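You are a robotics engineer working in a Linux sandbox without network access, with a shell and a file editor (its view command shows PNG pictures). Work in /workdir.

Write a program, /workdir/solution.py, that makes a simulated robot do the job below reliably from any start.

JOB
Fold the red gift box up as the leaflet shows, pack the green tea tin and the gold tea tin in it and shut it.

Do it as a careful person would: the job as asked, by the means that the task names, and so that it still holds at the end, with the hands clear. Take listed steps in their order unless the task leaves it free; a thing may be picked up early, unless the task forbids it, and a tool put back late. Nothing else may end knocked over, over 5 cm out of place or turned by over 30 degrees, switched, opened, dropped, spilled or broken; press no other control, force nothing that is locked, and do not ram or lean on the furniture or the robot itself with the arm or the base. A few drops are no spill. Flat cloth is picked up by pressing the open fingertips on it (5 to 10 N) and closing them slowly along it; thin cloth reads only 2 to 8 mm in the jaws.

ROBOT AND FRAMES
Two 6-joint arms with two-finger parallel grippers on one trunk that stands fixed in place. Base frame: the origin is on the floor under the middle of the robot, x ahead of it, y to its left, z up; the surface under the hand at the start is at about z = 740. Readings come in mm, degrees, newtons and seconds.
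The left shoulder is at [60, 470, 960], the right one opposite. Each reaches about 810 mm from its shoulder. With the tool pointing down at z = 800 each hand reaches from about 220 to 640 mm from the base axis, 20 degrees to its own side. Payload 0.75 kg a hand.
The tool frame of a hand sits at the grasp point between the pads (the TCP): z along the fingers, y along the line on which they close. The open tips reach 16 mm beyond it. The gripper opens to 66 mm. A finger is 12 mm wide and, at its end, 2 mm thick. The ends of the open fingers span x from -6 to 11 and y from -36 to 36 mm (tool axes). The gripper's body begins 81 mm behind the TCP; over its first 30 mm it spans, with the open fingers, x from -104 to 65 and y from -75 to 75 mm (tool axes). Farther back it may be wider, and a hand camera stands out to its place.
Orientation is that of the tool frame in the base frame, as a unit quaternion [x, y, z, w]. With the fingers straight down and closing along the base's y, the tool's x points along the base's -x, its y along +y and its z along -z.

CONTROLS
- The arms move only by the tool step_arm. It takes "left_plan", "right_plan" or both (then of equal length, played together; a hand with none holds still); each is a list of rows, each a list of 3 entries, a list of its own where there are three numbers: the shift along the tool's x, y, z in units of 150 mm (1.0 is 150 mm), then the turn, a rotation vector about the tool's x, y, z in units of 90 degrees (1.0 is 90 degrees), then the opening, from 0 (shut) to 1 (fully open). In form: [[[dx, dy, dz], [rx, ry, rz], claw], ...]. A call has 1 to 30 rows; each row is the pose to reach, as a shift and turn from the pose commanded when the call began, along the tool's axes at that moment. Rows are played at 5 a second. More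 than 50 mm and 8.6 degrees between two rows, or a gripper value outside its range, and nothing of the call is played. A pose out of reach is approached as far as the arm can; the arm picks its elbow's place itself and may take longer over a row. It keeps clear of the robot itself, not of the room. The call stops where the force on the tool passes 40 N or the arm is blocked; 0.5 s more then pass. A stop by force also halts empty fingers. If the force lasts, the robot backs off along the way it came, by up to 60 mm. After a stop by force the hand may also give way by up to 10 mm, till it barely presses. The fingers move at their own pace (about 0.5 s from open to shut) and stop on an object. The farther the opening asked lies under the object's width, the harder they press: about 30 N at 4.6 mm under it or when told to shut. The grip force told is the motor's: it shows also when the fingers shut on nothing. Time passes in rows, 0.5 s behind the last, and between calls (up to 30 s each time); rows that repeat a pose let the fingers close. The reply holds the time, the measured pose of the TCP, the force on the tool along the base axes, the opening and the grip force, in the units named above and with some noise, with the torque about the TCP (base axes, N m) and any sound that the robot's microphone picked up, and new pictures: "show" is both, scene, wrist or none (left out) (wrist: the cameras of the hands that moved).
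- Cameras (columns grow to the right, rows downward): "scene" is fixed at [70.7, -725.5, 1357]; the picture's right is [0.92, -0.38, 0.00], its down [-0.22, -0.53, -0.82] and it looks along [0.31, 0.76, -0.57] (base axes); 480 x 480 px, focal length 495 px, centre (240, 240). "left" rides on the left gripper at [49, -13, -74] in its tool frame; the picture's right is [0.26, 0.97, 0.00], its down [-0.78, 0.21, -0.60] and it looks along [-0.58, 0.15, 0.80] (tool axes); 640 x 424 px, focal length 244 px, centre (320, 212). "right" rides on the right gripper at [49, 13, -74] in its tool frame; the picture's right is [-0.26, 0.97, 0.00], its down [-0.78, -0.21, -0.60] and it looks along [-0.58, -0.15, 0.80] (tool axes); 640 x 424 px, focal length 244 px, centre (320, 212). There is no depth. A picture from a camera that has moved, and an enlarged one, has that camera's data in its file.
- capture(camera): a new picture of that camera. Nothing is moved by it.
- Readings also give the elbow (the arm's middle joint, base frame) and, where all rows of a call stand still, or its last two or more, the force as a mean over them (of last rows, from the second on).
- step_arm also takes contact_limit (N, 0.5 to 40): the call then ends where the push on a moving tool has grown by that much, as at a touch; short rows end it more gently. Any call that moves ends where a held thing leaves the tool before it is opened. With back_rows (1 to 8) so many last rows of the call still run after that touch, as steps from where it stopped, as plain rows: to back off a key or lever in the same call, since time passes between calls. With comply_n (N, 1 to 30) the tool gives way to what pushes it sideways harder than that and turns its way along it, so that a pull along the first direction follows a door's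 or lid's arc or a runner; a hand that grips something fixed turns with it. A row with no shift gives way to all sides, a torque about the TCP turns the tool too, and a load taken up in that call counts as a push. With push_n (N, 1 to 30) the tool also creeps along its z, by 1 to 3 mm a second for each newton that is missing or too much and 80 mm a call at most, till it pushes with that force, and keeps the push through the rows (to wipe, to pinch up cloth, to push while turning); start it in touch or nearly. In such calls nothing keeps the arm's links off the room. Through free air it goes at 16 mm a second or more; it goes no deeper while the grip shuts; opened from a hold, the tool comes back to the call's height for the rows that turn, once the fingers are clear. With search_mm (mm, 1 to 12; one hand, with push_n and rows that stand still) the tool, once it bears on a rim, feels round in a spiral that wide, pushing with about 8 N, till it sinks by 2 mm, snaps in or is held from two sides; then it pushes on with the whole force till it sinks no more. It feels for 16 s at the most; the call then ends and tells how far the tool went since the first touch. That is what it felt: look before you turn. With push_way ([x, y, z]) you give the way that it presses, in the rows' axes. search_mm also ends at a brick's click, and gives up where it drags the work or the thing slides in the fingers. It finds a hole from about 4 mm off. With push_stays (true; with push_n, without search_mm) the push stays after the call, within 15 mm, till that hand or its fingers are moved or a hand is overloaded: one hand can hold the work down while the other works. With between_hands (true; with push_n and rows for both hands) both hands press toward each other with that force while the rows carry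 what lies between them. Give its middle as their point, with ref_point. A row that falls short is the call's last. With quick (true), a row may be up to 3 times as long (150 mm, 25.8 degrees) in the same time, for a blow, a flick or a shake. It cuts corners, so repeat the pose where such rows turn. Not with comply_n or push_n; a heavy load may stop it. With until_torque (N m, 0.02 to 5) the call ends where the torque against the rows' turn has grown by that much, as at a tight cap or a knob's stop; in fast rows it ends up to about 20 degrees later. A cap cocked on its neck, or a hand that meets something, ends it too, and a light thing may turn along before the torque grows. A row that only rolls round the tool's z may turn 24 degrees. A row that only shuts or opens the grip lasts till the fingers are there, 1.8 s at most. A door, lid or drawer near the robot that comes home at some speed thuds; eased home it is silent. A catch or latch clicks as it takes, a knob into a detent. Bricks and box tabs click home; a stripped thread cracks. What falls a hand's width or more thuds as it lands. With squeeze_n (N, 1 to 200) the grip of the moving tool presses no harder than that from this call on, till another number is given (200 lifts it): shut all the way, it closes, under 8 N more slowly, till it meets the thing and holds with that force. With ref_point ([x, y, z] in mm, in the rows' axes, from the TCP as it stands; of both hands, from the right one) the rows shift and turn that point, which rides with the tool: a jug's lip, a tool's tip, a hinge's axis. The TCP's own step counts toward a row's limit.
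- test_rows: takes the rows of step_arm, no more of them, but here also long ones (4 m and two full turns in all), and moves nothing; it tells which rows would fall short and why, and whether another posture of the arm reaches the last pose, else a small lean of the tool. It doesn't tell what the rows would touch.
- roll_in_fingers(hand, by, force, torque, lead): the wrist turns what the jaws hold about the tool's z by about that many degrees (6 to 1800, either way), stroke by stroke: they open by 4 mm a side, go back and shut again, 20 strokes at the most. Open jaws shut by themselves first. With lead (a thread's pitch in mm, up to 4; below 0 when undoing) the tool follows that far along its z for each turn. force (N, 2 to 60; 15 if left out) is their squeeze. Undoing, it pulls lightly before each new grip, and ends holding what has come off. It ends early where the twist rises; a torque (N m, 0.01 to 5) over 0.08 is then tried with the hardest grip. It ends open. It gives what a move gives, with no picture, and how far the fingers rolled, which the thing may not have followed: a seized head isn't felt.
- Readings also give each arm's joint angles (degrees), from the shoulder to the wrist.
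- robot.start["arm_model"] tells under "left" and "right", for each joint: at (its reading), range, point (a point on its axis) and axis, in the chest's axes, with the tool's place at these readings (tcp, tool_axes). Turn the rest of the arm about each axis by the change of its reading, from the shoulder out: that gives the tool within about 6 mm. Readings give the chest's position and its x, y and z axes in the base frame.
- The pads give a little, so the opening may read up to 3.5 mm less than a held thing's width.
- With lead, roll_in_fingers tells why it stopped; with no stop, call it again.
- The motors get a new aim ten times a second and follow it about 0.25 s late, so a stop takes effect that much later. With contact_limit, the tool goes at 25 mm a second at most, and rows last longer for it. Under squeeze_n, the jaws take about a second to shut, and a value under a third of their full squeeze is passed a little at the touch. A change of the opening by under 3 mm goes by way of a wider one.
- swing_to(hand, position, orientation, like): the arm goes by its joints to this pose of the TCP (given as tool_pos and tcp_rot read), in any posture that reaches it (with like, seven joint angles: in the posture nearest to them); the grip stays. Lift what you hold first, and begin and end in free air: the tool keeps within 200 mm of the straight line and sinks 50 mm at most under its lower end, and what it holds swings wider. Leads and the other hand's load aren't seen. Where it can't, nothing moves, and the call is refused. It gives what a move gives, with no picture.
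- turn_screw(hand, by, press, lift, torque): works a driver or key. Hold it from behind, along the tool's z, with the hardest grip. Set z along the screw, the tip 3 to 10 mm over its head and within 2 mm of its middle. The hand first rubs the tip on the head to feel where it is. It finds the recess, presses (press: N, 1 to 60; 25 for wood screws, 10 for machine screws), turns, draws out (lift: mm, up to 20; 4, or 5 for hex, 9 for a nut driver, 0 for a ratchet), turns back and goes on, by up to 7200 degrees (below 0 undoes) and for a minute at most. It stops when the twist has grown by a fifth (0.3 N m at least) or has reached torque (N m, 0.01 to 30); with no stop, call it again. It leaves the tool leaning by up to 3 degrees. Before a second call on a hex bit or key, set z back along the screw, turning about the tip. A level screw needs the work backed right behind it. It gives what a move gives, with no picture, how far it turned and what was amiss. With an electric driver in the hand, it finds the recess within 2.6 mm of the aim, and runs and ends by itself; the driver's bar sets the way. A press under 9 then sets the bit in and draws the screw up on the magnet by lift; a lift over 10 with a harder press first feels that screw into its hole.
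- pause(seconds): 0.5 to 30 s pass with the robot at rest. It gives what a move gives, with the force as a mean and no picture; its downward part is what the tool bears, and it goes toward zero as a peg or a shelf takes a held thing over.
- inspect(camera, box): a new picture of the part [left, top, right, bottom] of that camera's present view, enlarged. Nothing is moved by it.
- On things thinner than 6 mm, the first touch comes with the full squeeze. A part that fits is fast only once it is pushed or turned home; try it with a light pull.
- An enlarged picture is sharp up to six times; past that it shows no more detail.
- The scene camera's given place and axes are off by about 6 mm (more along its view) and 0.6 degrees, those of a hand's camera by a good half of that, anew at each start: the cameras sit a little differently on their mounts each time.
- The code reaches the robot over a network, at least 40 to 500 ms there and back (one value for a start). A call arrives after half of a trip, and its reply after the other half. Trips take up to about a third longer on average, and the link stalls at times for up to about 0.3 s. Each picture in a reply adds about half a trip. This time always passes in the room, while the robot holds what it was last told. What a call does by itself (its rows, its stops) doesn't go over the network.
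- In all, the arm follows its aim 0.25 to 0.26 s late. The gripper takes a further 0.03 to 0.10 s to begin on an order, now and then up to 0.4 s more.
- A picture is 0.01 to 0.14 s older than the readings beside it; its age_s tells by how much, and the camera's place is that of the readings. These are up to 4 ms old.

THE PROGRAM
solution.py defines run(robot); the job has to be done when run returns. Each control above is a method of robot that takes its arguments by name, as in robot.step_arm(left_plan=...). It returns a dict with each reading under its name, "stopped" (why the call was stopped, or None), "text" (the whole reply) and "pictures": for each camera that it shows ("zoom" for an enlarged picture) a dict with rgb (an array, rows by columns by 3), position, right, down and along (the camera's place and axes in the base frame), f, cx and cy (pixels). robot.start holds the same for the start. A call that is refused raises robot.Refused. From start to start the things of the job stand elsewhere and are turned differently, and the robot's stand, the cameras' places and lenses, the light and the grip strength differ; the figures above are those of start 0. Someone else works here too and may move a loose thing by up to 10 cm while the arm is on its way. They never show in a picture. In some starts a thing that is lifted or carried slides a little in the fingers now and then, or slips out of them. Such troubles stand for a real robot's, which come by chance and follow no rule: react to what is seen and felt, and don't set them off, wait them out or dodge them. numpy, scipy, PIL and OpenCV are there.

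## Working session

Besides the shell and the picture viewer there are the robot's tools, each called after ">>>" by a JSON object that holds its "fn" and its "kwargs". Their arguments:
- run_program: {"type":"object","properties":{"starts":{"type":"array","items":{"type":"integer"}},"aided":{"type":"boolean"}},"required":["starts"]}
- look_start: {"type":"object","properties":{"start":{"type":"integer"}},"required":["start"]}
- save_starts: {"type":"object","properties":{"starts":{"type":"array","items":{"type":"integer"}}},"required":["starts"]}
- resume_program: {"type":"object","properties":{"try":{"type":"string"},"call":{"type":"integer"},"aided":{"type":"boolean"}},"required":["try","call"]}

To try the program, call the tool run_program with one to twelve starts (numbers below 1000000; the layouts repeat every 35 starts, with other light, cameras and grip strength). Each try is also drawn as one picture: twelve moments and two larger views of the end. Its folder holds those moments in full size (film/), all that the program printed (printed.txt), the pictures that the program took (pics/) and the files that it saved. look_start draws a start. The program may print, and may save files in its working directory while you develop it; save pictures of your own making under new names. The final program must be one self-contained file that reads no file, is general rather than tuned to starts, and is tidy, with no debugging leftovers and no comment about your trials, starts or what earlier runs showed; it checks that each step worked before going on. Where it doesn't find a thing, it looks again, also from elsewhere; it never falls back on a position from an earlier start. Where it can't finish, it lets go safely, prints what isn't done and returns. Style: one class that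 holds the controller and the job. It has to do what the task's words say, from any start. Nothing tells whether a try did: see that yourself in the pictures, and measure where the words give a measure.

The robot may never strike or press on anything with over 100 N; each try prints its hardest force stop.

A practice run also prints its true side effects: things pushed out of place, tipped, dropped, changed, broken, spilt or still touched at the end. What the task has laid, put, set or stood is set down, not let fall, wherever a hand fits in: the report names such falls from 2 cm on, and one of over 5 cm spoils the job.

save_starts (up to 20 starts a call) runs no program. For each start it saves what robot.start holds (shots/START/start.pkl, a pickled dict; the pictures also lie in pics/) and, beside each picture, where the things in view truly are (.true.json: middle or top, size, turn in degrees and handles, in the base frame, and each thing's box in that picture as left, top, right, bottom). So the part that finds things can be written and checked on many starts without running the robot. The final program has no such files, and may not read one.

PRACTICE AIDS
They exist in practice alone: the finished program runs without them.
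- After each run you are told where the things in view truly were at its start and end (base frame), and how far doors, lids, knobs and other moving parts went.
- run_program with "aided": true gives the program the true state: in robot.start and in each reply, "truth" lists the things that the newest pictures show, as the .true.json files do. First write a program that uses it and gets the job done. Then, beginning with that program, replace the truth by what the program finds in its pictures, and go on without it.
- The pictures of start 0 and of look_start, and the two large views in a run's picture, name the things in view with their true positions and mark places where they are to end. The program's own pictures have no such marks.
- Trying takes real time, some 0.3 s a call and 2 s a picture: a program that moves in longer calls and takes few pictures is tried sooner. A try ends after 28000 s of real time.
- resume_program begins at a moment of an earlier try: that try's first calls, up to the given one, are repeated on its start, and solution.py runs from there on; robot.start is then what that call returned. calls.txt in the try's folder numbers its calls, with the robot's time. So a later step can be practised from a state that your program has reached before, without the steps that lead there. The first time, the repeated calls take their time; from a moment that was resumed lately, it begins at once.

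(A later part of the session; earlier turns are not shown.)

```bash
cd /workdir && wc -l src/*.py t/dev.py t/r1.py t/x19.py t/x17.py && cat src/a_head.py
```

```text
  135 src/a_head.py
  171 src/b_arm.py
  275 src/c_see.py
  117 src/d_fold.py
   79 t/dev.py
   30 t/r1.py
   43 t/x19.py
   45 t/x17.py
  895 total
"""Folds a die-cut gift box, packs two tea tins in it and shuts it.

Lengths are in mm, angles in degrees, forces in N. The box frame has its origin on the table
under the middle of the box's floor, x toward a side wall and y toward the lid.
"""
from types import SimpleNamespace

import cv2
import numpy as np
from scipy.spatial.transform import Rotation

HANDS = ("left", "right")
SIDE_OF = {"left": 1, "right": -1}
TABLE = 740.0
UP = np.array([0.0, 0.0, 1.0])

# The hand, in tool axes; the right one is the mirror image of the left one.
OPENING = 66.0
TIP = np.array([3.6, 0.0, 16.0])
CAMERA_AT = np.array([48.6, -13.0, -73.8])
CAMERA_AXES = np.array([[0.2562, -0.7758, -0.5766], [0.9666, 0.2054, 0.1530], [-0.0003, -0.5965, 0.8026]])
FINGER_EDGES = [((9.5, 8.0, 7.5), (8.4, 0.4, 15.6)), ((8.4, 0.0, 16.0), (-1.2, 0.0, 16.0)),
                ((-1.2, 0.0, 16.0), (-4.2, 0.0, -4.0))]
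JOINT_STIFFNESS = np.array([2.5, 5.0, 5.5, 0.8, 1.5, 0.5])  # N m per degree


def mirror_x(outline):
    return [(-x, y) for x, y in outline[::-1]]


def mirror_y(outline):
    return [(x, -y) for x, y in outline[::-1]]


def both_halves(outline):
    return outline + mirror_x(outline)


# The flat blank. Each panel: its parent, a point on its crease, the crease's axis, its outline.
CARD = 2.8
SIDE = [(86.5, -78.2), (139.7, -78.2), (139.7, 78.2), (86.5, 78.2)]
EAR = [(89.5, 78.2), (138.1, 78.2), (138.1, 119.3), (127, 138), (89.5, 138)]
WING = [(82.2, 140), (96, 146), (111.3, 163), (126.6, 190), (126.6, 265), (82.2, 281)]
PANELS = {
    "floor": (None, None, None, both_halves([(86.5, -81.6), (86.5, 81.6)])),
    "side+": ("floor", (86.5, 0), (0, -1), SIDE),
    "side-": ("floor", (-86.5, 0), (0, 1), mirror_x(SIDE)),
    "front ear+": ("side+", (0, -78.2), (-1, 0), mirror_y(EAR)),
    "front ear-": ("side-", (0, -78.2), (-1, 0), mirror_x(mirror_y(EAR))),
    "back ear+": ("side+", (0, 78.2), (1, 0), EAR),
    "back ear-": ("side-", (0, 78.2), (1, 0), mirror_x(EAR)),
    "front": ("floor", (0, -81.6), (-1, 0), both_halves([(87, -134.7), (87, -81.6)])),
    "top": ("front", (0, -134.7), (-1, 0), both_halves([(84, -141.4), (84, -134.7)])),
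    "inner": ("top", (0, -141.4), (-1, 0), both_halves(
        [(31, -193.3), (33, -196.3), (63, -196.3), (65, -193.3), (82.8, -193.3), (82.8, -141.4)])),
    "back": ("floor", (0, 81.6), (1, 0), both_halves([(86.5, 81.6), (86.5, 134.7)])),
    "lid": ("back", (0, 134.7), (1, 0), both_halves([(82.2, 134.7), (82.2, 287.7)])),
    "wing+": ("lid", (82.2, 0), (0, -1), WING),
    "wing-": ("lid", (-82.2, 0), (0, 1), mirror_x(WING)),
    "flap": ("lid", (0, 287.7), (1, 0), both_halves([(76.7, 287.7), (65.7, 332.7)])),
}
NAMES = list(PANELS)
CREASES = NAMES[1:]

# Places in the estimated state: per arm six joint offsets and its camera's shift and turn,
# the scene camera's shift and turn, the box's x, y and yaw, and the angles of the creases.
SLOT = {"left": slice(0, 12), "right": slice(12, 24), "scene": slice(24, 30), "box": slice(30, 33)}
SLOT.update({name: 33 + k for k, name in enumerate(CREASES)})
STATE_SIZE = 33 + len(CREASES)


class Failure(Exception):
    """A step of the job could not be done."""


def vec(*values):
    return np.array(values, float)


def norm(v):
    return float(np.linalg.norm(v))


def unit(v):
    return np.asarray(v, float) / norm(v)


def turn(degrees):
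    """Rotation matrix of a rotation vector in degrees."""
    return Rotation.from_rotvec(np.radians(degrees)).as_matrix()


def turn_of(matrix):
    return np.degrees(Rotation.from_matrix(matrix).as_rotvec())


def wrap(degrees):
    return (degrees + 180) % 360 - 180


def heading(v):
    return float(np.degrees(np.arctan2(v[1], v[0])))


def attitude(azimuth, tilt=0.0, roll=0.0):
    """Tool axes with the fingers leaning by tilt toward azimuth; at roll 0 the camera is underneath."""
    return turn(azimuth * UP) @ turn([0, -tilt, 0]) @ np.diag([-1.0, 1, -1]) @ turn(-roll * UP)


def project(camera, points):
    """Pixels and depths of points."""
    local = (points - camera.at) @ camera.axes
    return camera.centre + camera.f * local[..., :2] / np.maximum(local[..., 2:], 1), local[..., 2]


def sample(image, pixels):
    pixels = np.clip(np.atleast_3d(pixels.T).T, -9, 9000).astype(np.float32)
    return cv2.remap(image, pixels[..., 0], pixels[..., 1], cv2.INTER_LINEAR,
                     borderMode=cv2.BORDER_CONSTANT, borderValue=np.nan)


class GiftBoxJob:
    """The controller of both arms, the estimate of the scene, and the steps of the job."""

    def __init__(self, robot):
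        self.robot = robot
        self.arms = {hand: self.make_arm(hand, robot.start) for hand in HANDS}
        self.state = np.zeros(STATE_SIZE)
        per_arm = [1.2, 1, 1, 4, 1.5, 3, 4, 4, 4, 0.4, 0.4, 0.4]
        self.covariance = np.diag(np.square(per_arm * 2 + [6, 6, 6, 0.5, 0.5, 0.5] + [50, 50, 10] + [0.2] * 14))
        self.note(robot.start)
        for arm in self.arms.values():
            arm.commanded = arm.read_pose
            arm.q = arm.read_q.copy()
        self.outline = self.outline_samples()
```

```bash
cd /workdir && cat src/b_arm.py
```

```text
    # ------------------------------------------------------------------ arms

    @staticmethod
    def make_arm(hand, start):
        model, moving = start["arm_model"][hand], [0, 1, 3, 4, 5, 6]
        chest, axes = np.array(start["chest position"]), np.array(start["chest axes"], float).T
        joint_axes = np.array(model["axis"])[moving] @ axes.T
        return SimpleNamespace(
            hand=hand, moving=moving, at=np.array(model["at"])[moving], range=np.array(model["range"])[moving],
            points=np.array(model["point"])[moving] @ axes.T + chest,
            axes=joint_axes / np.linalg.norm(joint_axes, axis=1)[:, None],
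            tcp=axes @ model["tcp"] + chest,
            tool=Rotation.from_matrix(axes @ np.array(model["tool_axes"]).T).as_matrix(),
            sense=np.zeros(6), grip=1.0, push=np.zeros(3), in_step=True)

    @staticmethod
    def forward(arm, q):
        """The tool's position and axes, the Jacobian (per radian) and a point on each joint."""
        turns = turn(arm.axes * (q - arm.at)[:, None])
        axes, shift, lines, points = np.eye(3), np.zeros(3), np.zeros((6, 3)), np.zeros((6, 3))
        for j in range(6):
            lines[j], points[j] = axes @ arm.axes[j], axes @ arm.points[j] + shift
            axes = axes @ turns[j]
            shift = points[j] - axes @ arm.points[j]
        at = axes @ arm.tcp + shift
        return at, axes @ arm.tool, np.vstack([np.cross(lines, at - points).T, lines.T]), points

    def inverse(self, arm, at, axes, q):
        """Joint angles near q for a pose, and by how much they miss it."""
        q = np.array(q, float)
        for _ in range(25):
            got, got_axes, jacobian, _ = self.forward(arm, q)
            miss = np.r_[at - got, 200 * np.radians(turn_of(axes @ got_axes.T))]
            if norm(miss) < 0.05:
                break
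            jacobian[3:] *= 200
            step = np.degrees(np.linalg.solve(jacobian.T @ jacobian + 9 * np.eye(6), jacobian.T @ miss))
            q += step * min(1, 20 / (np.abs(step).max() + 1e-9))
        return q, norm(miss)

    def note(self, reply):
        for hand, arm in self.arms.items():
            if hand + "_tool_pos" in reply:
                arm.read_pose = (vec(*reply[hand + "_tool_pos"]),
                                 Rotation.from_quat(reply[hand + "_tcp_rot"]).as_matrix())
                angles = np.array(reply[hand + "_joint angles"])[arm.moving]
                arm.read_q = np.clip(self.inverse(arm, *arm.read_pose, angles)[0], angles - 0.15, angles + 0.15)
                arm.width = reply[hand + "_grip_width"]

    def offsets(self, hand):
        return self.state[SLOT[hand]][:6]

    def pose(self, hand):
        """Where the tool truly is."""
        return self.forward(self.arms[hand], self.arms[hand].read_q + self.offsets(hand))[:2]

    def aim(self, hand):
        """Where the tool was last meant to be."""
        return self.forward(self.arms[hand], self.arms[hand].q + self.offsets(hand))[:2]

    def point(self, hand, ref=TIP):
        at, axes = self.pose(hand)
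        return at + axes @ ref

    def lead(self, arm, q, sense, push):
        """How far the command must lead the joints to overcome their friction and to push."""
        _, _, jacobian, points = self.forward(arm, q)
        rising = vec(0.14, 0.7, 0.4, 0, 0.05, 0)
        falling = vec(-0.14, -0.1 - 0.0032 * norm((points[4] - points[1])[:2]), -0.2, 0, -0.2, 0)
        return (rising + falling + (rising - falling) * sense) / 2 + jacobian[:3].T @ push / 1000 / JOINT_STIFFNESS

    def line(self, hand, to=None, axes=None, ref=TIP, grip=None, push=None, speed=30.0, start=None, rows=1):
        """Rows that take the tool's point ref straight to a place while the tool turns to axes."""
        arm = self.arms[hand]
        at0, axes0, grip0, push0 = start or (*self.aim(hand), arm.grip, arm.push)
        begin = at0 + axes0 @ ref
        way = np.zeros(3) if to is None else to - begin
        spin = np.zeros(3) if axes is None else turn_of(axes0.T @ axes)
        more = np.zeros(3) if push is None else push - push0
        count = max(rows, int(np.ceil(max(norm(way) / speed, norm(spin) / min(7.0, 0.7 * speed)))))
        path = []
        for part in np.arange(1, count + 1) / count:
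            now = axes0 @ turn(spin * part)
            path.append((begin + way * part - now @ ref, now, grip0 if grip is None else grip, push0 + more * part))
        return path

    def route(self, hand, *legs):
        """Rows through several legs, each given as the arguments of line."""
        path = []
        for leg in legs:
            path += self.line(hand, start=path[-1] if path else None, **leg)
        return path

    def go(self, hand, to=None, axes=None, free=False, **leg):
        return self.play({hand: self.line(hand, to, axes, **leg)}, free)

    def joint_path(self, hand, path, q=None):
        """Joint readings along a path of true poses, or None where the arm cannot follow it."""
        arm, offsets, joints = self.arms[hand], self.offsets(hand), []
        q = arm.q if q is None else q
        for at, axes, *_ in path:
            q, miss = self.inverse(arm, at, axes, q + offsets)
            q -= offsets
            if miss > 1 or q[2] < 27 or np.any(q < arm.range[:, 0] + 2) or np.any(q > arm.range[:, 1] - 2):
                return None
            joints.append(q)
        return joints

    def room(self, hand, axes, spots):
        """How many degrees the joints keep from their limits and the wrist from its straight pose."""
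        joints = self.joint_path(hand, [(spot - axes @ TIP, axes) for spot in spots])
        return min(min(70 - q[1], (q[2] - 27) / 2, abs(q[4]) - 8) for q in joints) if joints else -99

    def easiest(self, hand, stances, *spots):
        """The first of several tool axes that leaves the joints enough room, or else the one that leaves most."""
        return max(stances, key=lambda axes: min(self.room(hand, axes, spots), 7))

    def play(self, paths, free=False):
        """Plays paths of true poses. After a free one, the readings correct the tracked command."""
        count, commands = max(len(path) for path in paths.values()), {}
        plans = {hand: self.joint_path(hand, path) for hand, path in paths.items()}
        for hand, joints in plans.items():
            if joints is None:
                raise Failure(f"the {hand} arm does not reach")
        for hand, path in paths.items():
            arm, commands[hand] = self.arms[hand], []
            for q, (_, _, grip, push) in zip(plans[hand], path):
                arm.sense = np.clip(arm.sense + (q - arm.q) / 0.12, -1, 1)
                arm.q, arm.grip, arm.push = q, grip, push
                commands[hand].append((*self.forward(arm, q + self.lead(arm, q, arm.sense, push))[:2], grip))
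            commands[hand] += commands[hand][-1:] * (count - len(path))
        done = self.send(commands)
        for hand in paths:
            arm = self.arms[hand]
            if not done:
                arm.q, arm.push, arm.commanded, arm.in_step = arm.read_q.copy(), np.zeros(3), arm.read_pose, False
            elif free:
                at, axes = self.forward(arm, arm.read_q + self.lead(arm, arm.read_q, arm.sense, arm.push))[:2]
                gain, (old_at, old_axes) = 0.3 if arm.in_step else 1.0, arm.commanded
                arm.commanded = (old_at + gain * (at - old_at), old_axes @ turn(gain * turn_of(old_axes.T @ axes)))
                arm.in_step = True
        return done

    def send(self, commands):
        """Cuts commanded poses into rows and calls; tells whether all were played."""
        rows, last = {hand: [] for hand in commands}, {hand: self.arms[hand].commanded for hand in commands}
        for poses in zip(*commands.values()):
            steps = [(pose[0] - last[hand][0], turn_of(last[hand][1].T @ pose[1])) for hand, pose in zip(rows, poses)]
            parts = int(max(max(norm(shift) / 48, norm(spin) / 8.4) for shift, spin in steps)) + 1
            for hand, pose, (shift, spin) in zip(rows, poses, steps):
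                at, axes = last[hand]
                rows[hand] += [(at + shift * k / parts, axes @ turn(spin * k / parts), pose[2])
                               for k in range(1, parts + 1)]
                last[hand] = pose[:2]
        while any(rows.values()):
            count, plans = 30, {}
            for hand, left_over in rows.items():
                axes = self.arms[hand].commanded[1]
                turned = [norm(turn_of(axes.T @ row[1])) > 160 for row in left_over]
                count = min(count, turned.index(True) if any(turned) else len(turned))
            for hand in rows:
                (at, axes), batch, rows[hand] = self.arms[hand].commanded, rows[hand][:count], rows[hand][count:]
                plans[hand + "_plan"] = [[(axes.T @ (to - at) / 150).tolist(), (turn_of(axes.T @ now) / 90).tolist(),
                                          float(grip)] for to, now, grip in batch]
                self.arms[hand].commanded = batch[-1][:2]
            reply = self.robot.step_arm(**plans)
            self.note(reply)
            if reply["stopped"] or "out of reach" in reply["text"]:
                return False
        return True
```

```bash
cd /workdir && cat src/c_see.py
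```

```text
    # ------------------------------------------------------------------ seeing the box

    def box_frames(self, state=None):
        """For each panel the rotation and shift from the flat blank (z = 0 in mid card) to the base frame."""
        state = self.state if state is None else state
        x, y, yaw = state[SLOT["box"]]
        frames = {"floor": (turn(yaw * UP), vec(x, y, TABLE + CARD / 2))}
        for name in CREASES:
            parent, pivot, axis, _ = PANELS[name]
            (axes, at), pivot, fold = frames[parent], vec(*pivot, 0), turn(state[SLOT[name]] * vec(*axis, 0))
            frames[name] = (axes @ fold, at + axes @ (pivot - fold @ pivot))
        return frames

    def on_box(self, x, y, z=0.0):
        """A point of the box frame in the base frame."""
        box = self.state[SLOT["box"]]
        return turn(box[2] * UP) @ vec(x, y, z) + vec(box[0], box[1], TABLE)

    def in_box(self, point):
        return turn(-self.state[SLOT["box"]][2] * UP) @ (point - self.on_box(0, 0))

    def along_box(self, x, y, z=0.0):
        return self.on_box(x, y, z) - self.on_box(0, 0)

    def angle(self, name):
        return self.state[SLOT[name]]

    def loosen(self, shift=0.0, yaw=0.0, **_):
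        self.covariance[SLOT["box"], SLOT["box"]] += np.diag(np.square([shift, shift, yaw]))

    def expect(self, name, angle, spread):
        """Forgets what was known of a crease."""
        slot = SLOT[name]
        self.state[slot] = angle
        self.covariance[slot, :] = self.covariance[:, slot] = 0
        self.covariance[slot, slot] = spread ** 2

    @staticmethod
    def outline_samples():
        """Points along the panels' edges, on both faces: panel numbers, places and directions."""
        rows = []
        for number, name in enumerate(NAMES):
            corners = np.array(PANELS[name][3], float)
            for a, b in zip(corners, np.roll(corners, -1, 0)):
                count = int(norm(b - a) / 4.5)
                rows += [(number, *(a + (b - a) * (k + 0.5) / count), z, *unit(b - a), 0)
                         for k in range(count) for z in (-CARD / 2, CARD / 2)]
        rows = np.array(rows)
        return SimpleNamespace(panel=rows[:, 0].astype(int), at=rows[:, 1:4], along=rows[:, 4:7])

    def outline_points(self, frames, chosen=slice(None)):
        panel = self.outline.panel[chosen]
        axes, at = (np.array([frames[name][k] for name in NAMES])[panel] for k in (0, 1))
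        return (np.einsum("nij,nj->ni", axes, self.outline.at[chosen]) + at,
                np.einsum("nij,nj->ni", axes, self.outline.along[chosen]))

    def make_view(self, name, picture):
        rgb = cv2.GaussianBlur(picture["rgb"].astype(np.float32), (0, 0), 0.7)
        bright = rgb.max(2)
        view = SimpleNamespace(name=name, picture=picture, rgb=rgb, bright=bright, slack=np.zeros(6),
                               red=(rgb[..., 0] - rgb[..., 1:].max(2)) / (bright + 12))
        if name in HANDS:
            view.q, view.width = self.arms[name].read_q.copy(), self.arms[name].width
        return view

    def take(self, name):
        reply = self.robot.capture(camera=name)
        self.note(reply)
        return self.make_view(name, reply["pictures"][name])

    def camera(self, view, state=None):
        """The camera of a view; slack is what this one picture's place differs by from the model's."""
        own, picture = (self.state if state is None else state)[SLOT[view.name]], view.picture
        if view.name in HANDS:
            tool_at, tool_axes = self.forward(self.arms[view.name], view.q + own[:6])[:2]
            flip = SIDE_OF[view.name]
            at = tool_at + tool_axes @ (CAMERA_AT * [1, flip, 1] + own[6:9])
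            axes = tool_axes @ turn(own[9:]) @ (CAMERA_AXES * np.outer([1, flip, 1], [flip, 1, 1]))
        else:
            at = picture["position"] + own[:3]
            axes = turn(own[3:]) @ np.array([picture["right"], picture["down"], picture["along"]]).T
        return SimpleNamespace(at=at + view.slack[:3], axes=turn(view.slack[3:]) @ axes, f=picture["f"],
                               centre=vec(picture["cx"], picture["cy"]) - 0.5)

    @staticmethod
    def silhouette(camera, frames, shape):
        """The box's mask at twice the picture's size."""
        mask = np.zeros((2 * shape[0], 2 * shape[1]), np.uint8)
        for name, (axes, at) in frames.items():
            for z in (-CARD / 2, 0, CARD / 2):
                corners = np.array([(x, y, z) for x, y in PANELS[name][3]]) @ axes.T + at
                depth, kept = (corners - camera.at) @ camera.axes[:, 2] - 8, []
                for k in range(len(corners)):
                    if depth[k - 1] * depth[k] < 0:
                        kept.append(corners[k] + (corners[k - 1] - corners[k]) * depth[k] / (depth[k] - depth[k - 1]))
                    if depth[k] > 0:
                        kept.append(corners[k])
                if len(kept) > 2:
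                    pixels = 2 * project(camera, np.array(kept))[0] + 0.5
                    cv2.fillPoly(mask, [np.round(8 * pixels).astype(np.int32)], 1, shift=3)
        return mask

    def match_outline(self, view, camera, frames, reach):
        """Samples on the box's silhouette, the edges found near them in the picture, and their normals."""
        points, along = self.outline_points(frames)
        pixels, depth = project(camera, points)
        tangent = project(camera, points + along)[0] - pixels
        normal = tangent[:, ::-1] * [1, -1] / (np.linalg.norm(tangent, axis=1)[:, None] + 1e-9)
        size = np.array(view.red.shape[::-1])
        mask = self.silhouette(camera, frames, view.red.shape)

        def covered(distance):
            spot = np.clip(np.round(2 * (pixels + normal * distance) + 0.5).astype(int), 0, 2 * size - 1)
            return mask[spot[:, 1], spot[:, 0]] > 0

        ahead, behind = (covered(s) | covered(2.5 * s) | covered(4 * s) for s in (1, -1))
        seen = (depth > 20) & np.all((pixels > 3) & (pixels < size - 4), axis=1)
        chosen = np.flatnonzero(seen & ((~ahead & covered(-1)) | (~behind & covered(1))))
        normal[ahead] *= -1
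        if not len(chosen):
            return chosen, np.zeros((0, 2)), np.zeros((0, 2))
        steps = np.arange(-reach - 3, reach + 3.01, 0.5)
        ray = pixels[chosen, None] + normal[chosen, None] * steps[:, None]
        red, bright = sample(view.red, ray), sample(view.bright, ray)
        level = 0.45 * (red[:, :-10] + red[:, 10:])
        edge = ((red[:, :-10] > 0.36) & (red[:, 10:] < 0.25) & (bright[:, 10:] > 0.55 * bright[:, :-10])
                & (red[:, 4:-6] >= level) & (red[:, 5:-5] < level))
        found = edge.any(1)
        rows, k = np.flatnonzero(found), np.where(edge, np.abs(steps[5:-5]), 1e9).argmin(1)[found]
        before, after = red[rows, k + 4], red[rows, k + 5]
        distance = steps[k + 4] + 0.5 * (before - level[rows, k]) / (before - after)
        chosen = chosen[found]
        return chosen, pixels[chosen] + normal[chosen] * distance[:, None], normal[chosen]

    def linearise(self, view, state, frames, reach):
        """Pixel misses of a view and their derivatives by the state and by the view's slack."""
        camera = self.camera(view, state)
        chosen, edges, normal = self.match_outline(view, camera, frames, reach)
        points = self.outline_points(frames, chosen)[0]
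        pixels, depth = project(camera, points)
        local = np.c_[normal * camera.f, -np.sum(normal * (pixels - camera.centre), 1)] / depth[:, None]
        by_point = local @ camera.axes.T
        by_camera = -np.c_[by_point, np.radians(np.cross(points - camera.at, by_point))]
        by_state = np.zeros((len(chosen), STATE_SIZE))
        for slot in range(STATE_SIZE)[SLOT[view.name]]:
            moved = self.camera(view, state + 0.01 * (np.arange(STATE_SIZE) == slot))
            by_state[:, slot] = by_camera @ np.r_[moved.at - camera.at, turn_of(moved.axes @ camera.axes.T)] / 0.01
        by_state[:, SLOT["box"]] = np.c_[by_point[:, :2],
                                         np.radians(np.cross(points - frames["floor"][1], by_point)[:, 2])]
        for number, name in enumerate(NAMES):
            own = self.outline.panel[chosen] == number
            while name != "floor" and own.any():
                (parent, pivot, axis, _), (axes, at) = PANELS[name], frames[name]
                lever = np.cross(points[own] - axes @ vec(*pivot, 0) - at, by_point[own])
                by_state[own, SLOT[name]] = np.radians(lever @ axes @ vec(*axis, 0))
                name = parent
        return np.sum((pixels - edges) * normal, 1), by_state, by_camera

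    def fit(self, views, reaches=(16, 12, 8, 5, 3, 3), guess=None):
        """Refines the state by the box's outline in some views; gives state, covariance and matches."""
        state = (self.state if guess is None else guess).copy()
        size = STATE_SIZE + 6 * len(views)
        prior = np.zeros((size, size))
        prior[:STATE_SIZE, :STATE_SIZE] = np.linalg.inv(self.covariance)
        slack = [[1.2] * 3 + [0.25] * 3 if view.name in HANDS else [0.3] * 3 + [0.02] * 3 for view in views]
        prior[STATE_SIZE:, STATE_SIZE:] = np.diag(np.ravel(slack) ** -2.0)
        for view in views:
            view.slack = np.zeros(6)
        for reach in reaches:
            frames, misses, slopes = self.box_frames(state), [], []
            for k, view in enumerate(views):
                miss, by_state, by_slack = self.linearise(view, state, frames, reach)
                slope = np.zeros((len(miss), size))
                slope[:, :STATE_SIZE], slope[:, STATE_SIZE + 6 * k:STATE_SIZE + 6 * k + 6] = by_state, by_slack
                view.matches = int(np.sum(np.abs(miss) < 1.5))
                misses.append(miss)
                slopes.append(slope)
            miss, slope, step = np.concatenate(misses), np.vstack(slopes), np.zeros(size)
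            strayed = np.concatenate([state - self.state] + [view.slack for view in views])
            for _ in range(4):
                weight = 1 / (1 + ((miss + slope @ step) / (reach / 3)) ** 2) / (1 + reach / 3) ** 2
                information = prior + slope.T @ (slope * weight[:, None])
                step = -np.linalg.solve(information, prior @ strayed + slope.T @ (weight * miss))
            state += step[:STATE_SIZE]
            for k, view in enumerate(views):
                view.slack = view.slack + step[STATE_SIZE + 6 * k:][:6]
        return state, np.linalg.inv(information)[:STATE_SIZE, :STATE_SIZE], sum(view.matches for view in views)

    def agreement(self, views, state):
        """How many more red pixels than other ones the box covers; the dark robot does not count."""
        frames, score = self.box_frames(state), 0
        for view in views:
            mask = self.silhouette(self.camera(view, state), frames, view.red.shape)[::2, ::2] > 0
            score += np.sum(view.red[mask] > 0.3) - np.sum((view.red[mask] < 0.2) & (view.bright[mask] > 70))
        return score

    def update(self, views, tries=1, reaches=(16, 12, 8, 5, 3, 3)):
        """Takes views into the estimate, from the best of several first guesses."""
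        random, best = np.random.default_rng(0), None
        for k in range(tries):
            guess = random.multivariate_normal(self.state, self.covariance) if k else self.state
            state, covariance, matches = self.fit(views, reaches, guess)
            score = self.agreement(views, state) if tries > 1 else 0
            if best is None or score > best[0]:
                best = (score, state, covariance, matches, [(view.slack, view.matches) for view in views])
        _, self.state, self.covariance, matches, per_view = best
        for view, (slack, count) in zip(views, per_view):
            view.slack, view.matches = slack, count
        return matches

    def calibrate_mount(self, view):
        """Finds how a hand's camera sits, from the edges of the open fingers' tips."""
        slots = np.arange(STATE_SIZE)[SLOT[view.name]][6:]
        at, axes = self.forward(self.arms[view.name], view.q + self.offsets(view.name))[:2]
        points, along = [], []
        for side in (1, -1):
            for a, b in np.array(FINGER_EDGES):
                for part in np.linspace(0.2, 0.8, 8):
                    points.append(at + axes @ ((a + part * (b - a) + [0, view.width / 2, 0]) * [1, side, 1]))
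                    along.append(axes @ (unit(b - a) * [1, side, 1]))
        points, along, light = np.array(points), np.array(along), np.log(view.bright + 10)

        def seen_with(mount):
            state = self.state.copy()
            state[slots] = mount
            return project(self.camera(view, state), points)[0], project(self.camera(view, state), points + along)[0]

        mount = self.state[slots].copy()
        pixels, ahead = seen_with(mount)
        normal = (ahead - pixels)[:, ::-1] * [1, -1] / np.linalg.norm(ahead - pixels, axis=1)[:, None]
        shifts = np.mgrid[-36:37, -36:37].reshape(2, -1).T
        edges = np.zeros_like(pixels)
        for half in (slice(0, 24), slice(24, 48)):
            normal[half] *= np.sign(np.sum(normal[half] * (pixels[half] - pixels[half].mean(0)), 1))[:, None]
            spots = pixels[half] + shifts[:, None]
            contrast = sample(light, spots + 2.5 * normal[half]) - sample(light, spots - 2.5 * normal[half])
            edges[half] = spots[np.nansum(np.minimum(contrast, 0.7), 1).argmax()]
        steps = np.arange(-5, 5.01, 0.25)
        rise = np.diff(sample(view.bright, edges[:, None] + normal[:, None] * steps[:, None]))
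        rise = np.maximum(rise - 0.5 * rise.max(1, keepdims=True), 0) + 1e-9
        edges += normal * (rise @ (steps[1:] - 0.125) / rise.sum(1))[:, None]
        prior = np.linalg.inv(self.covariance[np.ix_(slots, slots)])
        for scale in (10, 3, 1, 1):
            misses = np.array([np.sum((seen_with(mount + 0.01 * nudge)[0] - edges) * normal, 1)
                               for nudge in np.eye(7, 6, -1)])
            miss, slope = misses[0], (misses[1:] - misses[0]).T / 0.01
            weight = 0.25 / (1 + (miss / scale) ** 2)
            information = prior + slope.T @ (slope * weight[:, None])
            mount -= np.linalg.solve(information, prior @ (mount - self.state[slots]) + slope.T @ (weight * miss))
        if np.mean(np.abs(miss) < 1.2) < 0.75:
            return False
        self.state[slots], self.covariance[np.ix_(slots, slots)] = mount, np.linalg.inv(information)
        return True

    def find_blank(self, views):
        """A first place for the flat blank: the one that best covers what is red on the table."""
        cell, total, weight = 6.0, 0, 0
        xs, ys = np.meshgrid(np.arange(60, 860, cell), np.arange(-620, 620, cell))
        for view in views:
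            pixels, depth = project(self.camera(view), np.stack([xs, ys, 0 * xs + TABLE], -1))
            red, bright = sample(view.red, pixels), sample(view.bright, pixels)
            known = ((depth > 0) & ((red > 0.3) | (bright > 70))) * (1.0 if view.name == "scene" else 0.3)
            total, weight = total + known * np.where(red > 0.3, 1.0, -1.0), weight + known
        evidence, best = np.pad(total / np.maximum(weight, 1), 60).astype(np.float32), (-1e9,)
        for yaw in range(0, 360, 3):
            shape = np.zeros((121, 121), np.float32)
            for *_, corners in PANELS.values():
                spots = np.array(corners) @ turn(yaw * UP)[:2, :2].T / cell + 60
                cv2.fillPoly(shape, [np.round(spots * 8).astype(np.int32)], 1, shift=3)
            shape = 1.7 * shape - 0.7 * cv2.dilate(shape, np.ones((7, 7)))
            _, score, _, (column, row) = cv2.minMaxLoc(cv2.matchTemplate(evidence, shape, cv2.TM_CCORR))
            best = max(best, (score, xs[row, column], ys[row, column], yaw))
        self.state[SLOT["box"]] = best[1:]
        return best[0] * cell ** 2
```

```bash
cd /workdir && cat src/d_fold.py && cat t/dev.py
```

```text
    # ------------------------------------------------------------------ folding

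    def on_panel(self, name, x, y, z=-CARD / 2, **angles):
        """A point of a panel, given on the flat blank, with that panel's crease at an angle."""
        state = self.state.copy()
        for key, angle in angles.items():
            state[SLOT[name if key == "angle" else key]] = angle
        axes, at = self.box_frames(state)[name]
        return at + axes @ vec(x, y, z)

    def stance(self, camera_side, lean_x=0.0, lean_y=0.0):
        """Tool axes with the fingers leaning toward the box's x and y, and the camera to a side."""
        fingers = unit(self.along_box(np.tan(np.radians(lean_x)), np.tan(np.radians(lean_y)), -1))
        closing = unit(np.cross(fingers, self.along_box(*camera_side)))
        return np.c_[np.cross(closing, fingers), closing, fingers]

    def leaning(self, hand, lean, lean_x=0.0):
        """Closing across the box, coming in from the hand's own end, with the camera on top."""
        inward = 1 if hand == self.front_hand else -1
        return self.stance((0, inward), lean_x, inward * lean)

    @staticmethod
    def fingertip(axes, toward=None, width=OPENING):
        """The lowest point of the tip of the finger that lies toward a direction, or of the shut fingers."""
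        y = 0 if toward is None else np.sign(axes[:, 1] @ toward) * width / 2
        return TIP + vec(-4.9 * np.clip(axes[2, 0] * 10, -1, 1), y, 1)

    def hold(self, hand, x, y, lean=35, force=18.0):
        axes = self.leaning(hand, lean)
        tip = self.fingertip(axes)
        self.play({hand: self.route(hand, dict(to=self.on_box(x, y, 70), axes=axes, ref=tip, grip=0, rows=3),
                                    dict(to=self.on_box(x, y, 10), ref=tip, speed=15))}, True)
        self.play({hand: self.route(hand, dict(to=self.on_box(x, y, CARD), ref=tip, speed=4),
                                    dict(push=-force * UP, rows=3))})

    def work(self, hand, tip, legs):
        """Plays legs of one hand's fingertip; the other hand, which holds the card down, takes up their push."""
        path, other = self.route(hand, *[dict(leg, ref=tip) for leg in legs]), HANDS[1 - HANDS.index(hand)]
        pose, arm = self.aim(other), self.arms[other]
        self.play({hand: path, other: [(*pose, arm.grip, vec(*-push[:2], arm.push[2])) for *_, push in path]})

    def pry(self, hand, edge, hinge, tip, to=38, force=9.0, curl=0.0):
        """Raises a flat panel by the friction of a finger that presses on its edge."""
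        out, radius = unit(edge - hinge), norm(edge - hinge)
        legs = [dict(to=edge + 4 * out + 8 * UP, speed=12), dict(to=edge + 4 * out, speed=4, push=-3 * UP),
                dict(to=edge, push=-force * out - 3 * UP, rows=5)]
        for angle in np.radians(np.linspace(4, to, 8)):
            radial = out * np.cos(angle) + UP * np.sin(angle)
            legs.append(dict(to=hinge + (radius - curl * angle ** 2) * radial, speed=4, push=UP - force * radial))
        legs.append(dict(to=edge + 9 * out + radius * np.sin(angle) * UP, speed=10, push=0 * UP))
        self.work(hand, tip, legs)

    def swing(self, hand, edge, hinge, tip, start, to, depth=9.0):
        """Folds a raised panel over with the inner face of a finger."""
        out, radius, legs = unit(edge - hinge), norm(edge - hinge), []
        for angle in np.linspace(start, to, int((to - start) / 12) + 2):
            radial = out * np.cos(np.radians(angle)) + UP * np.sin(np.radians(angle))
            outside = np.cross(radial, np.cross(out, UP))
            spot = hinge + CARD / 2 * (UP + outside) + radius * radial - depth * (UP if angle < 90 else radial)
            spot[2] = max(spot[2], TABLE + 1.5)
            if not legs:
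                legs.append(dict(to=spot + 7 * out, speed=10))
            legs.append(dict(to=spot, speed=7, rows=1 + (len(legs) == 1),
                             push=-5 * radial * np.clip((85 - angle) / 25, 0, 1) - outside * np.clip(angle / 35, 1, 6)))
        self.work(hand, tip, legs)

    def fold_ear(self, hand, side, end, to=168):
        """Swings an ear in with low pushes, which leave the side standing: first one finger, then the other."""
        name, out = ("front" if end < 0 else "back") + " ear" + "+-"[side < 0], self.along_box(side, 0)

        def spot(angle, radius=46, height=10):
            return self.on_panel(name, side * (86.5 + height), end * (78.2 + radius), angle=angle)

        axes = self.easiest(hand, [self.leaning(hand, lean) for lean in (32, 28, 36, 40, 44, 25)],
                            self.on_box(112 * side, 35 * end, 10), self.on_box(15 * side, 70 * end, 10))
        tip, start = self.fingertip(axes, out, 50), self.angle(name)
        self.play({hand: self.route(hand, dict(to=spot(start, height=70) + 8 * out, axes=axes, ref=tip, grip=50 / 66),
                                    dict(to=spot(start) + 8 * out, ref=tip, speed=12))}, True)
        legs = [dict(to=spot(angle), speed=7) for angle in np.linspace(start, 112, 9)]
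        legs += [dict(to=spot(angle, radius), speed=10) for angle, radius in ((85, 46), (55, 50), (32, 58))]
        legs = [dict(leg, ref=tip) for leg in legs]
        inner = [dict(to=spot(40, 58), grip=1, speed=10, rows=4)]
        inner += [dict(to=spot(angle, 42), speed=7) for angle in np.linspace(60, to, 9)]
        inner += [dict(rows=10)]
        inner += [dict(to=spot(angle, 42), speed=10) for angle in np.linspace(to, 65, 6)[1:]]
        inner += [dict(to=spot(65, 42, 70), speed=15)]
        self.play({hand: self.route(hand, *legs, *[dict(leg, ref=self.fingertip(axes, -out)) for leg in inner])})
        self.expect(name, 90, 8)

    def right_side(self, hand, side):
        """Presses a side that leans out upright again."""
        axes, y = self.leaning(hand, 30), -45 if hand == self.front_hand else 45
        tip = self.fingertip(axes, self.along_box(side, 0))
        self.play({hand: self.route(hand, dict(to=self.on_box(112 * side, y, 75), axes=axes, ref=tip, grip=1),
                                    dict(to=self.on_box(112 * side, y, 40), ref=tip, speed=15))}, True)
        self.work(hand, tip, [dict(to=self.on_box(86 * side, y, 40), speed=6, push=self.along_box(-3 * side, 0)),
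                              dict(rows=10), dict(to=self.on_box(104 * side, y, 40), speed=8, push=0 * UP),
                              dict(to=self.on_box(104 * side, y, 75))])

    def fold_side(self, side, to=158):
        hand, name, y, out = self.front_hand, "side" + "+-"[side < 0], -40, self.along_box(side, 0)
        axes = self.easiest(hand, [self.leaning(hand, lean, -4 * side) for lean in (36, 32, 40, 28, 43)],
                            self.on_box(115 * side, y), self.on_box(35 * side, y, 20))
        tip = self.fingertip(axes, out)
        self.play({hand: self.route(hand, dict(to=self.on_box(146 * side, y, 75), axes=axes, ref=tip, grip=1),
                                    dict(to=self.on_box(146 * side, y, 25), ref=tip))}, True)
        self.look(hand)
        self.pry(hand, self.on_box(139.7 * side, y), self.on_box(86.5 * side, y), tip)
        self.look(hand)
        tip, y = self.fingertip(axes, out, OPENING / 2), y - 10
        self.go(hand, self.on_box(149 * side, y, 35), ref=tip, grip=0.5, rows=2)
        self.swing(hand, self.on_box(139.7 * side, y), self.on_box(86.5 * side, y), tip, 10, to)
        self.work(hand, tip, [dict(push=self.along_box(-4 * side, 0, -10), rows=3)])
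        self.robot.pause(seconds=12)
        self.work(hand, tip, [dict(to=self.on_box(x * side, y, z), push=0 * UP, speed=10)
                              for x, z in ((58, 36), (74, 46), (96, 52), (98, 75))])

# ---- development aids
import pickle, base64, zlib, time
np.set_printoptions(precision=1, suppress=True, linewidth=200)
NAME={'right side':'side+','left side':'side-','right front ear':'front ear+','left front ear':'front ear-','right back ear':'back ear+','left back ear':'back ear-','front wall':'front','wall top':'top','inner wall':'inner','back wall':'back','lid':'lid','right lid wing':'wing+','left lid wing':'wing-','lid flap':'flap'}
SHORT={n:''.join(w[0] for w in n.split())+n[-1] if n[-1] in '+-' else n for n in CREASES}
def truth_of(r):
    T={x['name'].replace('red gift box ',''):x for x in r.get('truth') or []};b=T.get('red gift box')
    return (b['centre'][:2]+[b['yaw'],b['tilt']] if b else None),{NAME[k]:v['now'] for k,v in T.items() if k in NAME},T
class Spy:
    def __init__(s,robot,n=0):
        s.r=robot;s.start=robot.start;s.n=n;s.log=[];s.Refused=robot.Refused;s.job=None;s.out=open('out.txt','w');s.snaps={}
    def p(s,*a): print(f'[{s.n}]',*a,file=s.out,flush=True)
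    def __getattr__(s,name):
        def f(**k):
            r=getattr(s.r,name)(**k);s.n+=1;s.last=r
            for c,p in r.get('pictures',{}).items(): s.log.append((s.n,c,p,r.get('truth'),{h:(a.read_q.copy(),a.width) for h,a in s.job.arms.items()} if s.job else None))
            for l in r['text'].split('\n'):
                if name=='step_arm' and not l.startswith(('left_','right_','chest','clock','left joints','right joints','truth')): s.p('  >',l[:220])
            if r.get('truth') and r.get('pictures'):
                b,a,_=truth_of(r);s.p('   T',b,' '.join(f'{SHORT[n]}={a[n]:.0f}' for n in CREASES if n in a and abs(a[n])>.6))
            return r
        return f
    def snap(s,tag=''):
        s.snaps[s.n]=pickle.dumps({k:v for k,v in s.job.__dict__.items() if k not in('robot','outline')});s.p('SNAP',tag)
    def close(s): pickle.dump((s.start,s.log,s.snaps),open('log.pkl','wb'))
def est(j): j.robot.p('   E',j.state[SLOT['box']],' '.join(f'{SHORT[n]}={j.angle(n):.0f}' for n in CREASES if abs(j.angle(n))>.6))
def where(j,h,ref=TIP,tag=''):
    at,ax=j.aim(h);j.robot.p(tag,h,'box',j.in_box(j.point(h,ref)),'aim',j.in_box(at+ax@ref),'q',j.arms[h].read_q.round(0),'w',j.arms[h].width)
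def begin(robot):
    spy=Spy(robot,RESUME[0] if RESUME else 0);j=GiftBoxJob.__new__(GiftBoxJob)
    if RESUME: j.__dict__.update(pickle.loads(zlib.decompress(base64.b64decode(RESUME[1]))));j.robot=spy;j.outline=j.outline_samples()
    else: j.__init__(spy)
    spy.job=j;return j
def run(robot):
    j=begin(robot)
    try: experiment(j)
    except Exception:
        import traceback;j.robot.p(traceback.format_exc()[-900:])
    j.robot.snap('end');j.robot.close()
def survey0(j):
    V=[j.make_view(n,p) for n,p in j.robot.start['pictures'].items()];V.sort(key=lambda v:v.name!='scene')
    [j.calibrate_mount(v) for v in V[1:]];j.find_blank(V);j.update(V[:1]);est(j)
    yc=j.on_box(0,65)[1]*.5
    for k,(x,y,z,az,tilt,roll) in enumerate([(350,170,940,-45,10,0),(400,150,860,-65,35,-60),(400,140,860,-30,30,70)]):
        j.play({h:j.line(h,vec(x,s*y+yc,z),attitude(s*az,tilt,s*roll)) for h,s in SIDE_OF.items()},True)
        for h in HANDS:
            v=j.take(h);j.update([v],8 if k==0 else 1,(40,28,18,12,8,5,3,3) if k==0 else (16,12,8,5,3,3));j.robot.p(h,v.matches,v.slack,j.offsets(h))
        est(j)
    j.robot.snap()
def zoom(j,P,size=90):
    cam=j.camera(SimpleNamespace(name='scene',picture=j.robot.scene0 if 0 else j.scene0,slack=np.zeros(6)));u=project(cam,P)[0];u=np.clip(u,size/2,480-size/2)
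    j.robot.inspect(camera='scene',box=[int(u[0]-size/2),int(u[1]-size/2),int(u[0]+size/2),int(u[1]+size/2)])
def finger(side,w=66): return TIP+[0,side*w/2,0]
def lean(j,out,along,ramp,flip=1):
    """closing along box direction out; tips toward +y(box) by along..., tips inward by ramp"""
    o=j.along_box(*out);y=o*flip;A=np.c_[np.cross(y,-UP),y,-UP];h=np.cross(UP,o)
    return turn(ramp*h)@turn(along*o)@A
def corner(A,o,w=66):
    c=[vec(x,np.sign(A[:,1]@o)*w/2,17) for x in(-1.3,8.5)];return min(c,key=lambda v:(A@v)[2])
def cheat(j,cam='left'):
    if 'DRY' in globals(): return
    v=j.take(cam)
    for n,a in truth_of(j.robot.last)[1].items(): j.expect(n,a,1.5)
    return v
def roles(j):
    j.far=1 if j.along_box(1,0)[0]>0 else -1
    j.front_hand,j.lid_hand=HANDS if j.along_box(0,1)[1]<0 else HANDS[::-1]
def off(j,h):
    j.play({h:j.route(h,dict(push=0*UP,rows=2),dict(to=j.point(h)*[1,1,0]+vec(0,0,825),speed=15))})
def miss(j,h,tip):
    at,ax=j.aim(h);return j.point(h,tip)-at-ax@tip
def rep(j,h,tip,tag):
    if 'DRY' in globals(): return
    o=HANDS[1-HANDS.index(h)];R=turn(-j.state[SLOT['box']][2]*UP)
    j.robot.p(tag,'tip',j.in_box(j.point(h,tip)),'miss',R@miss(j,h,tip),'other',R@miss(j,o,TIP),'F',R@np.array(j.robot.last.get(h+'_contact_force',[0,0,0])),'w',j.arms[h].width)
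def look(j,cam):
    j.loosen(3,1);j.update([cheat(j,cam)]);est(j)
GiftBoxJob.look=look
```

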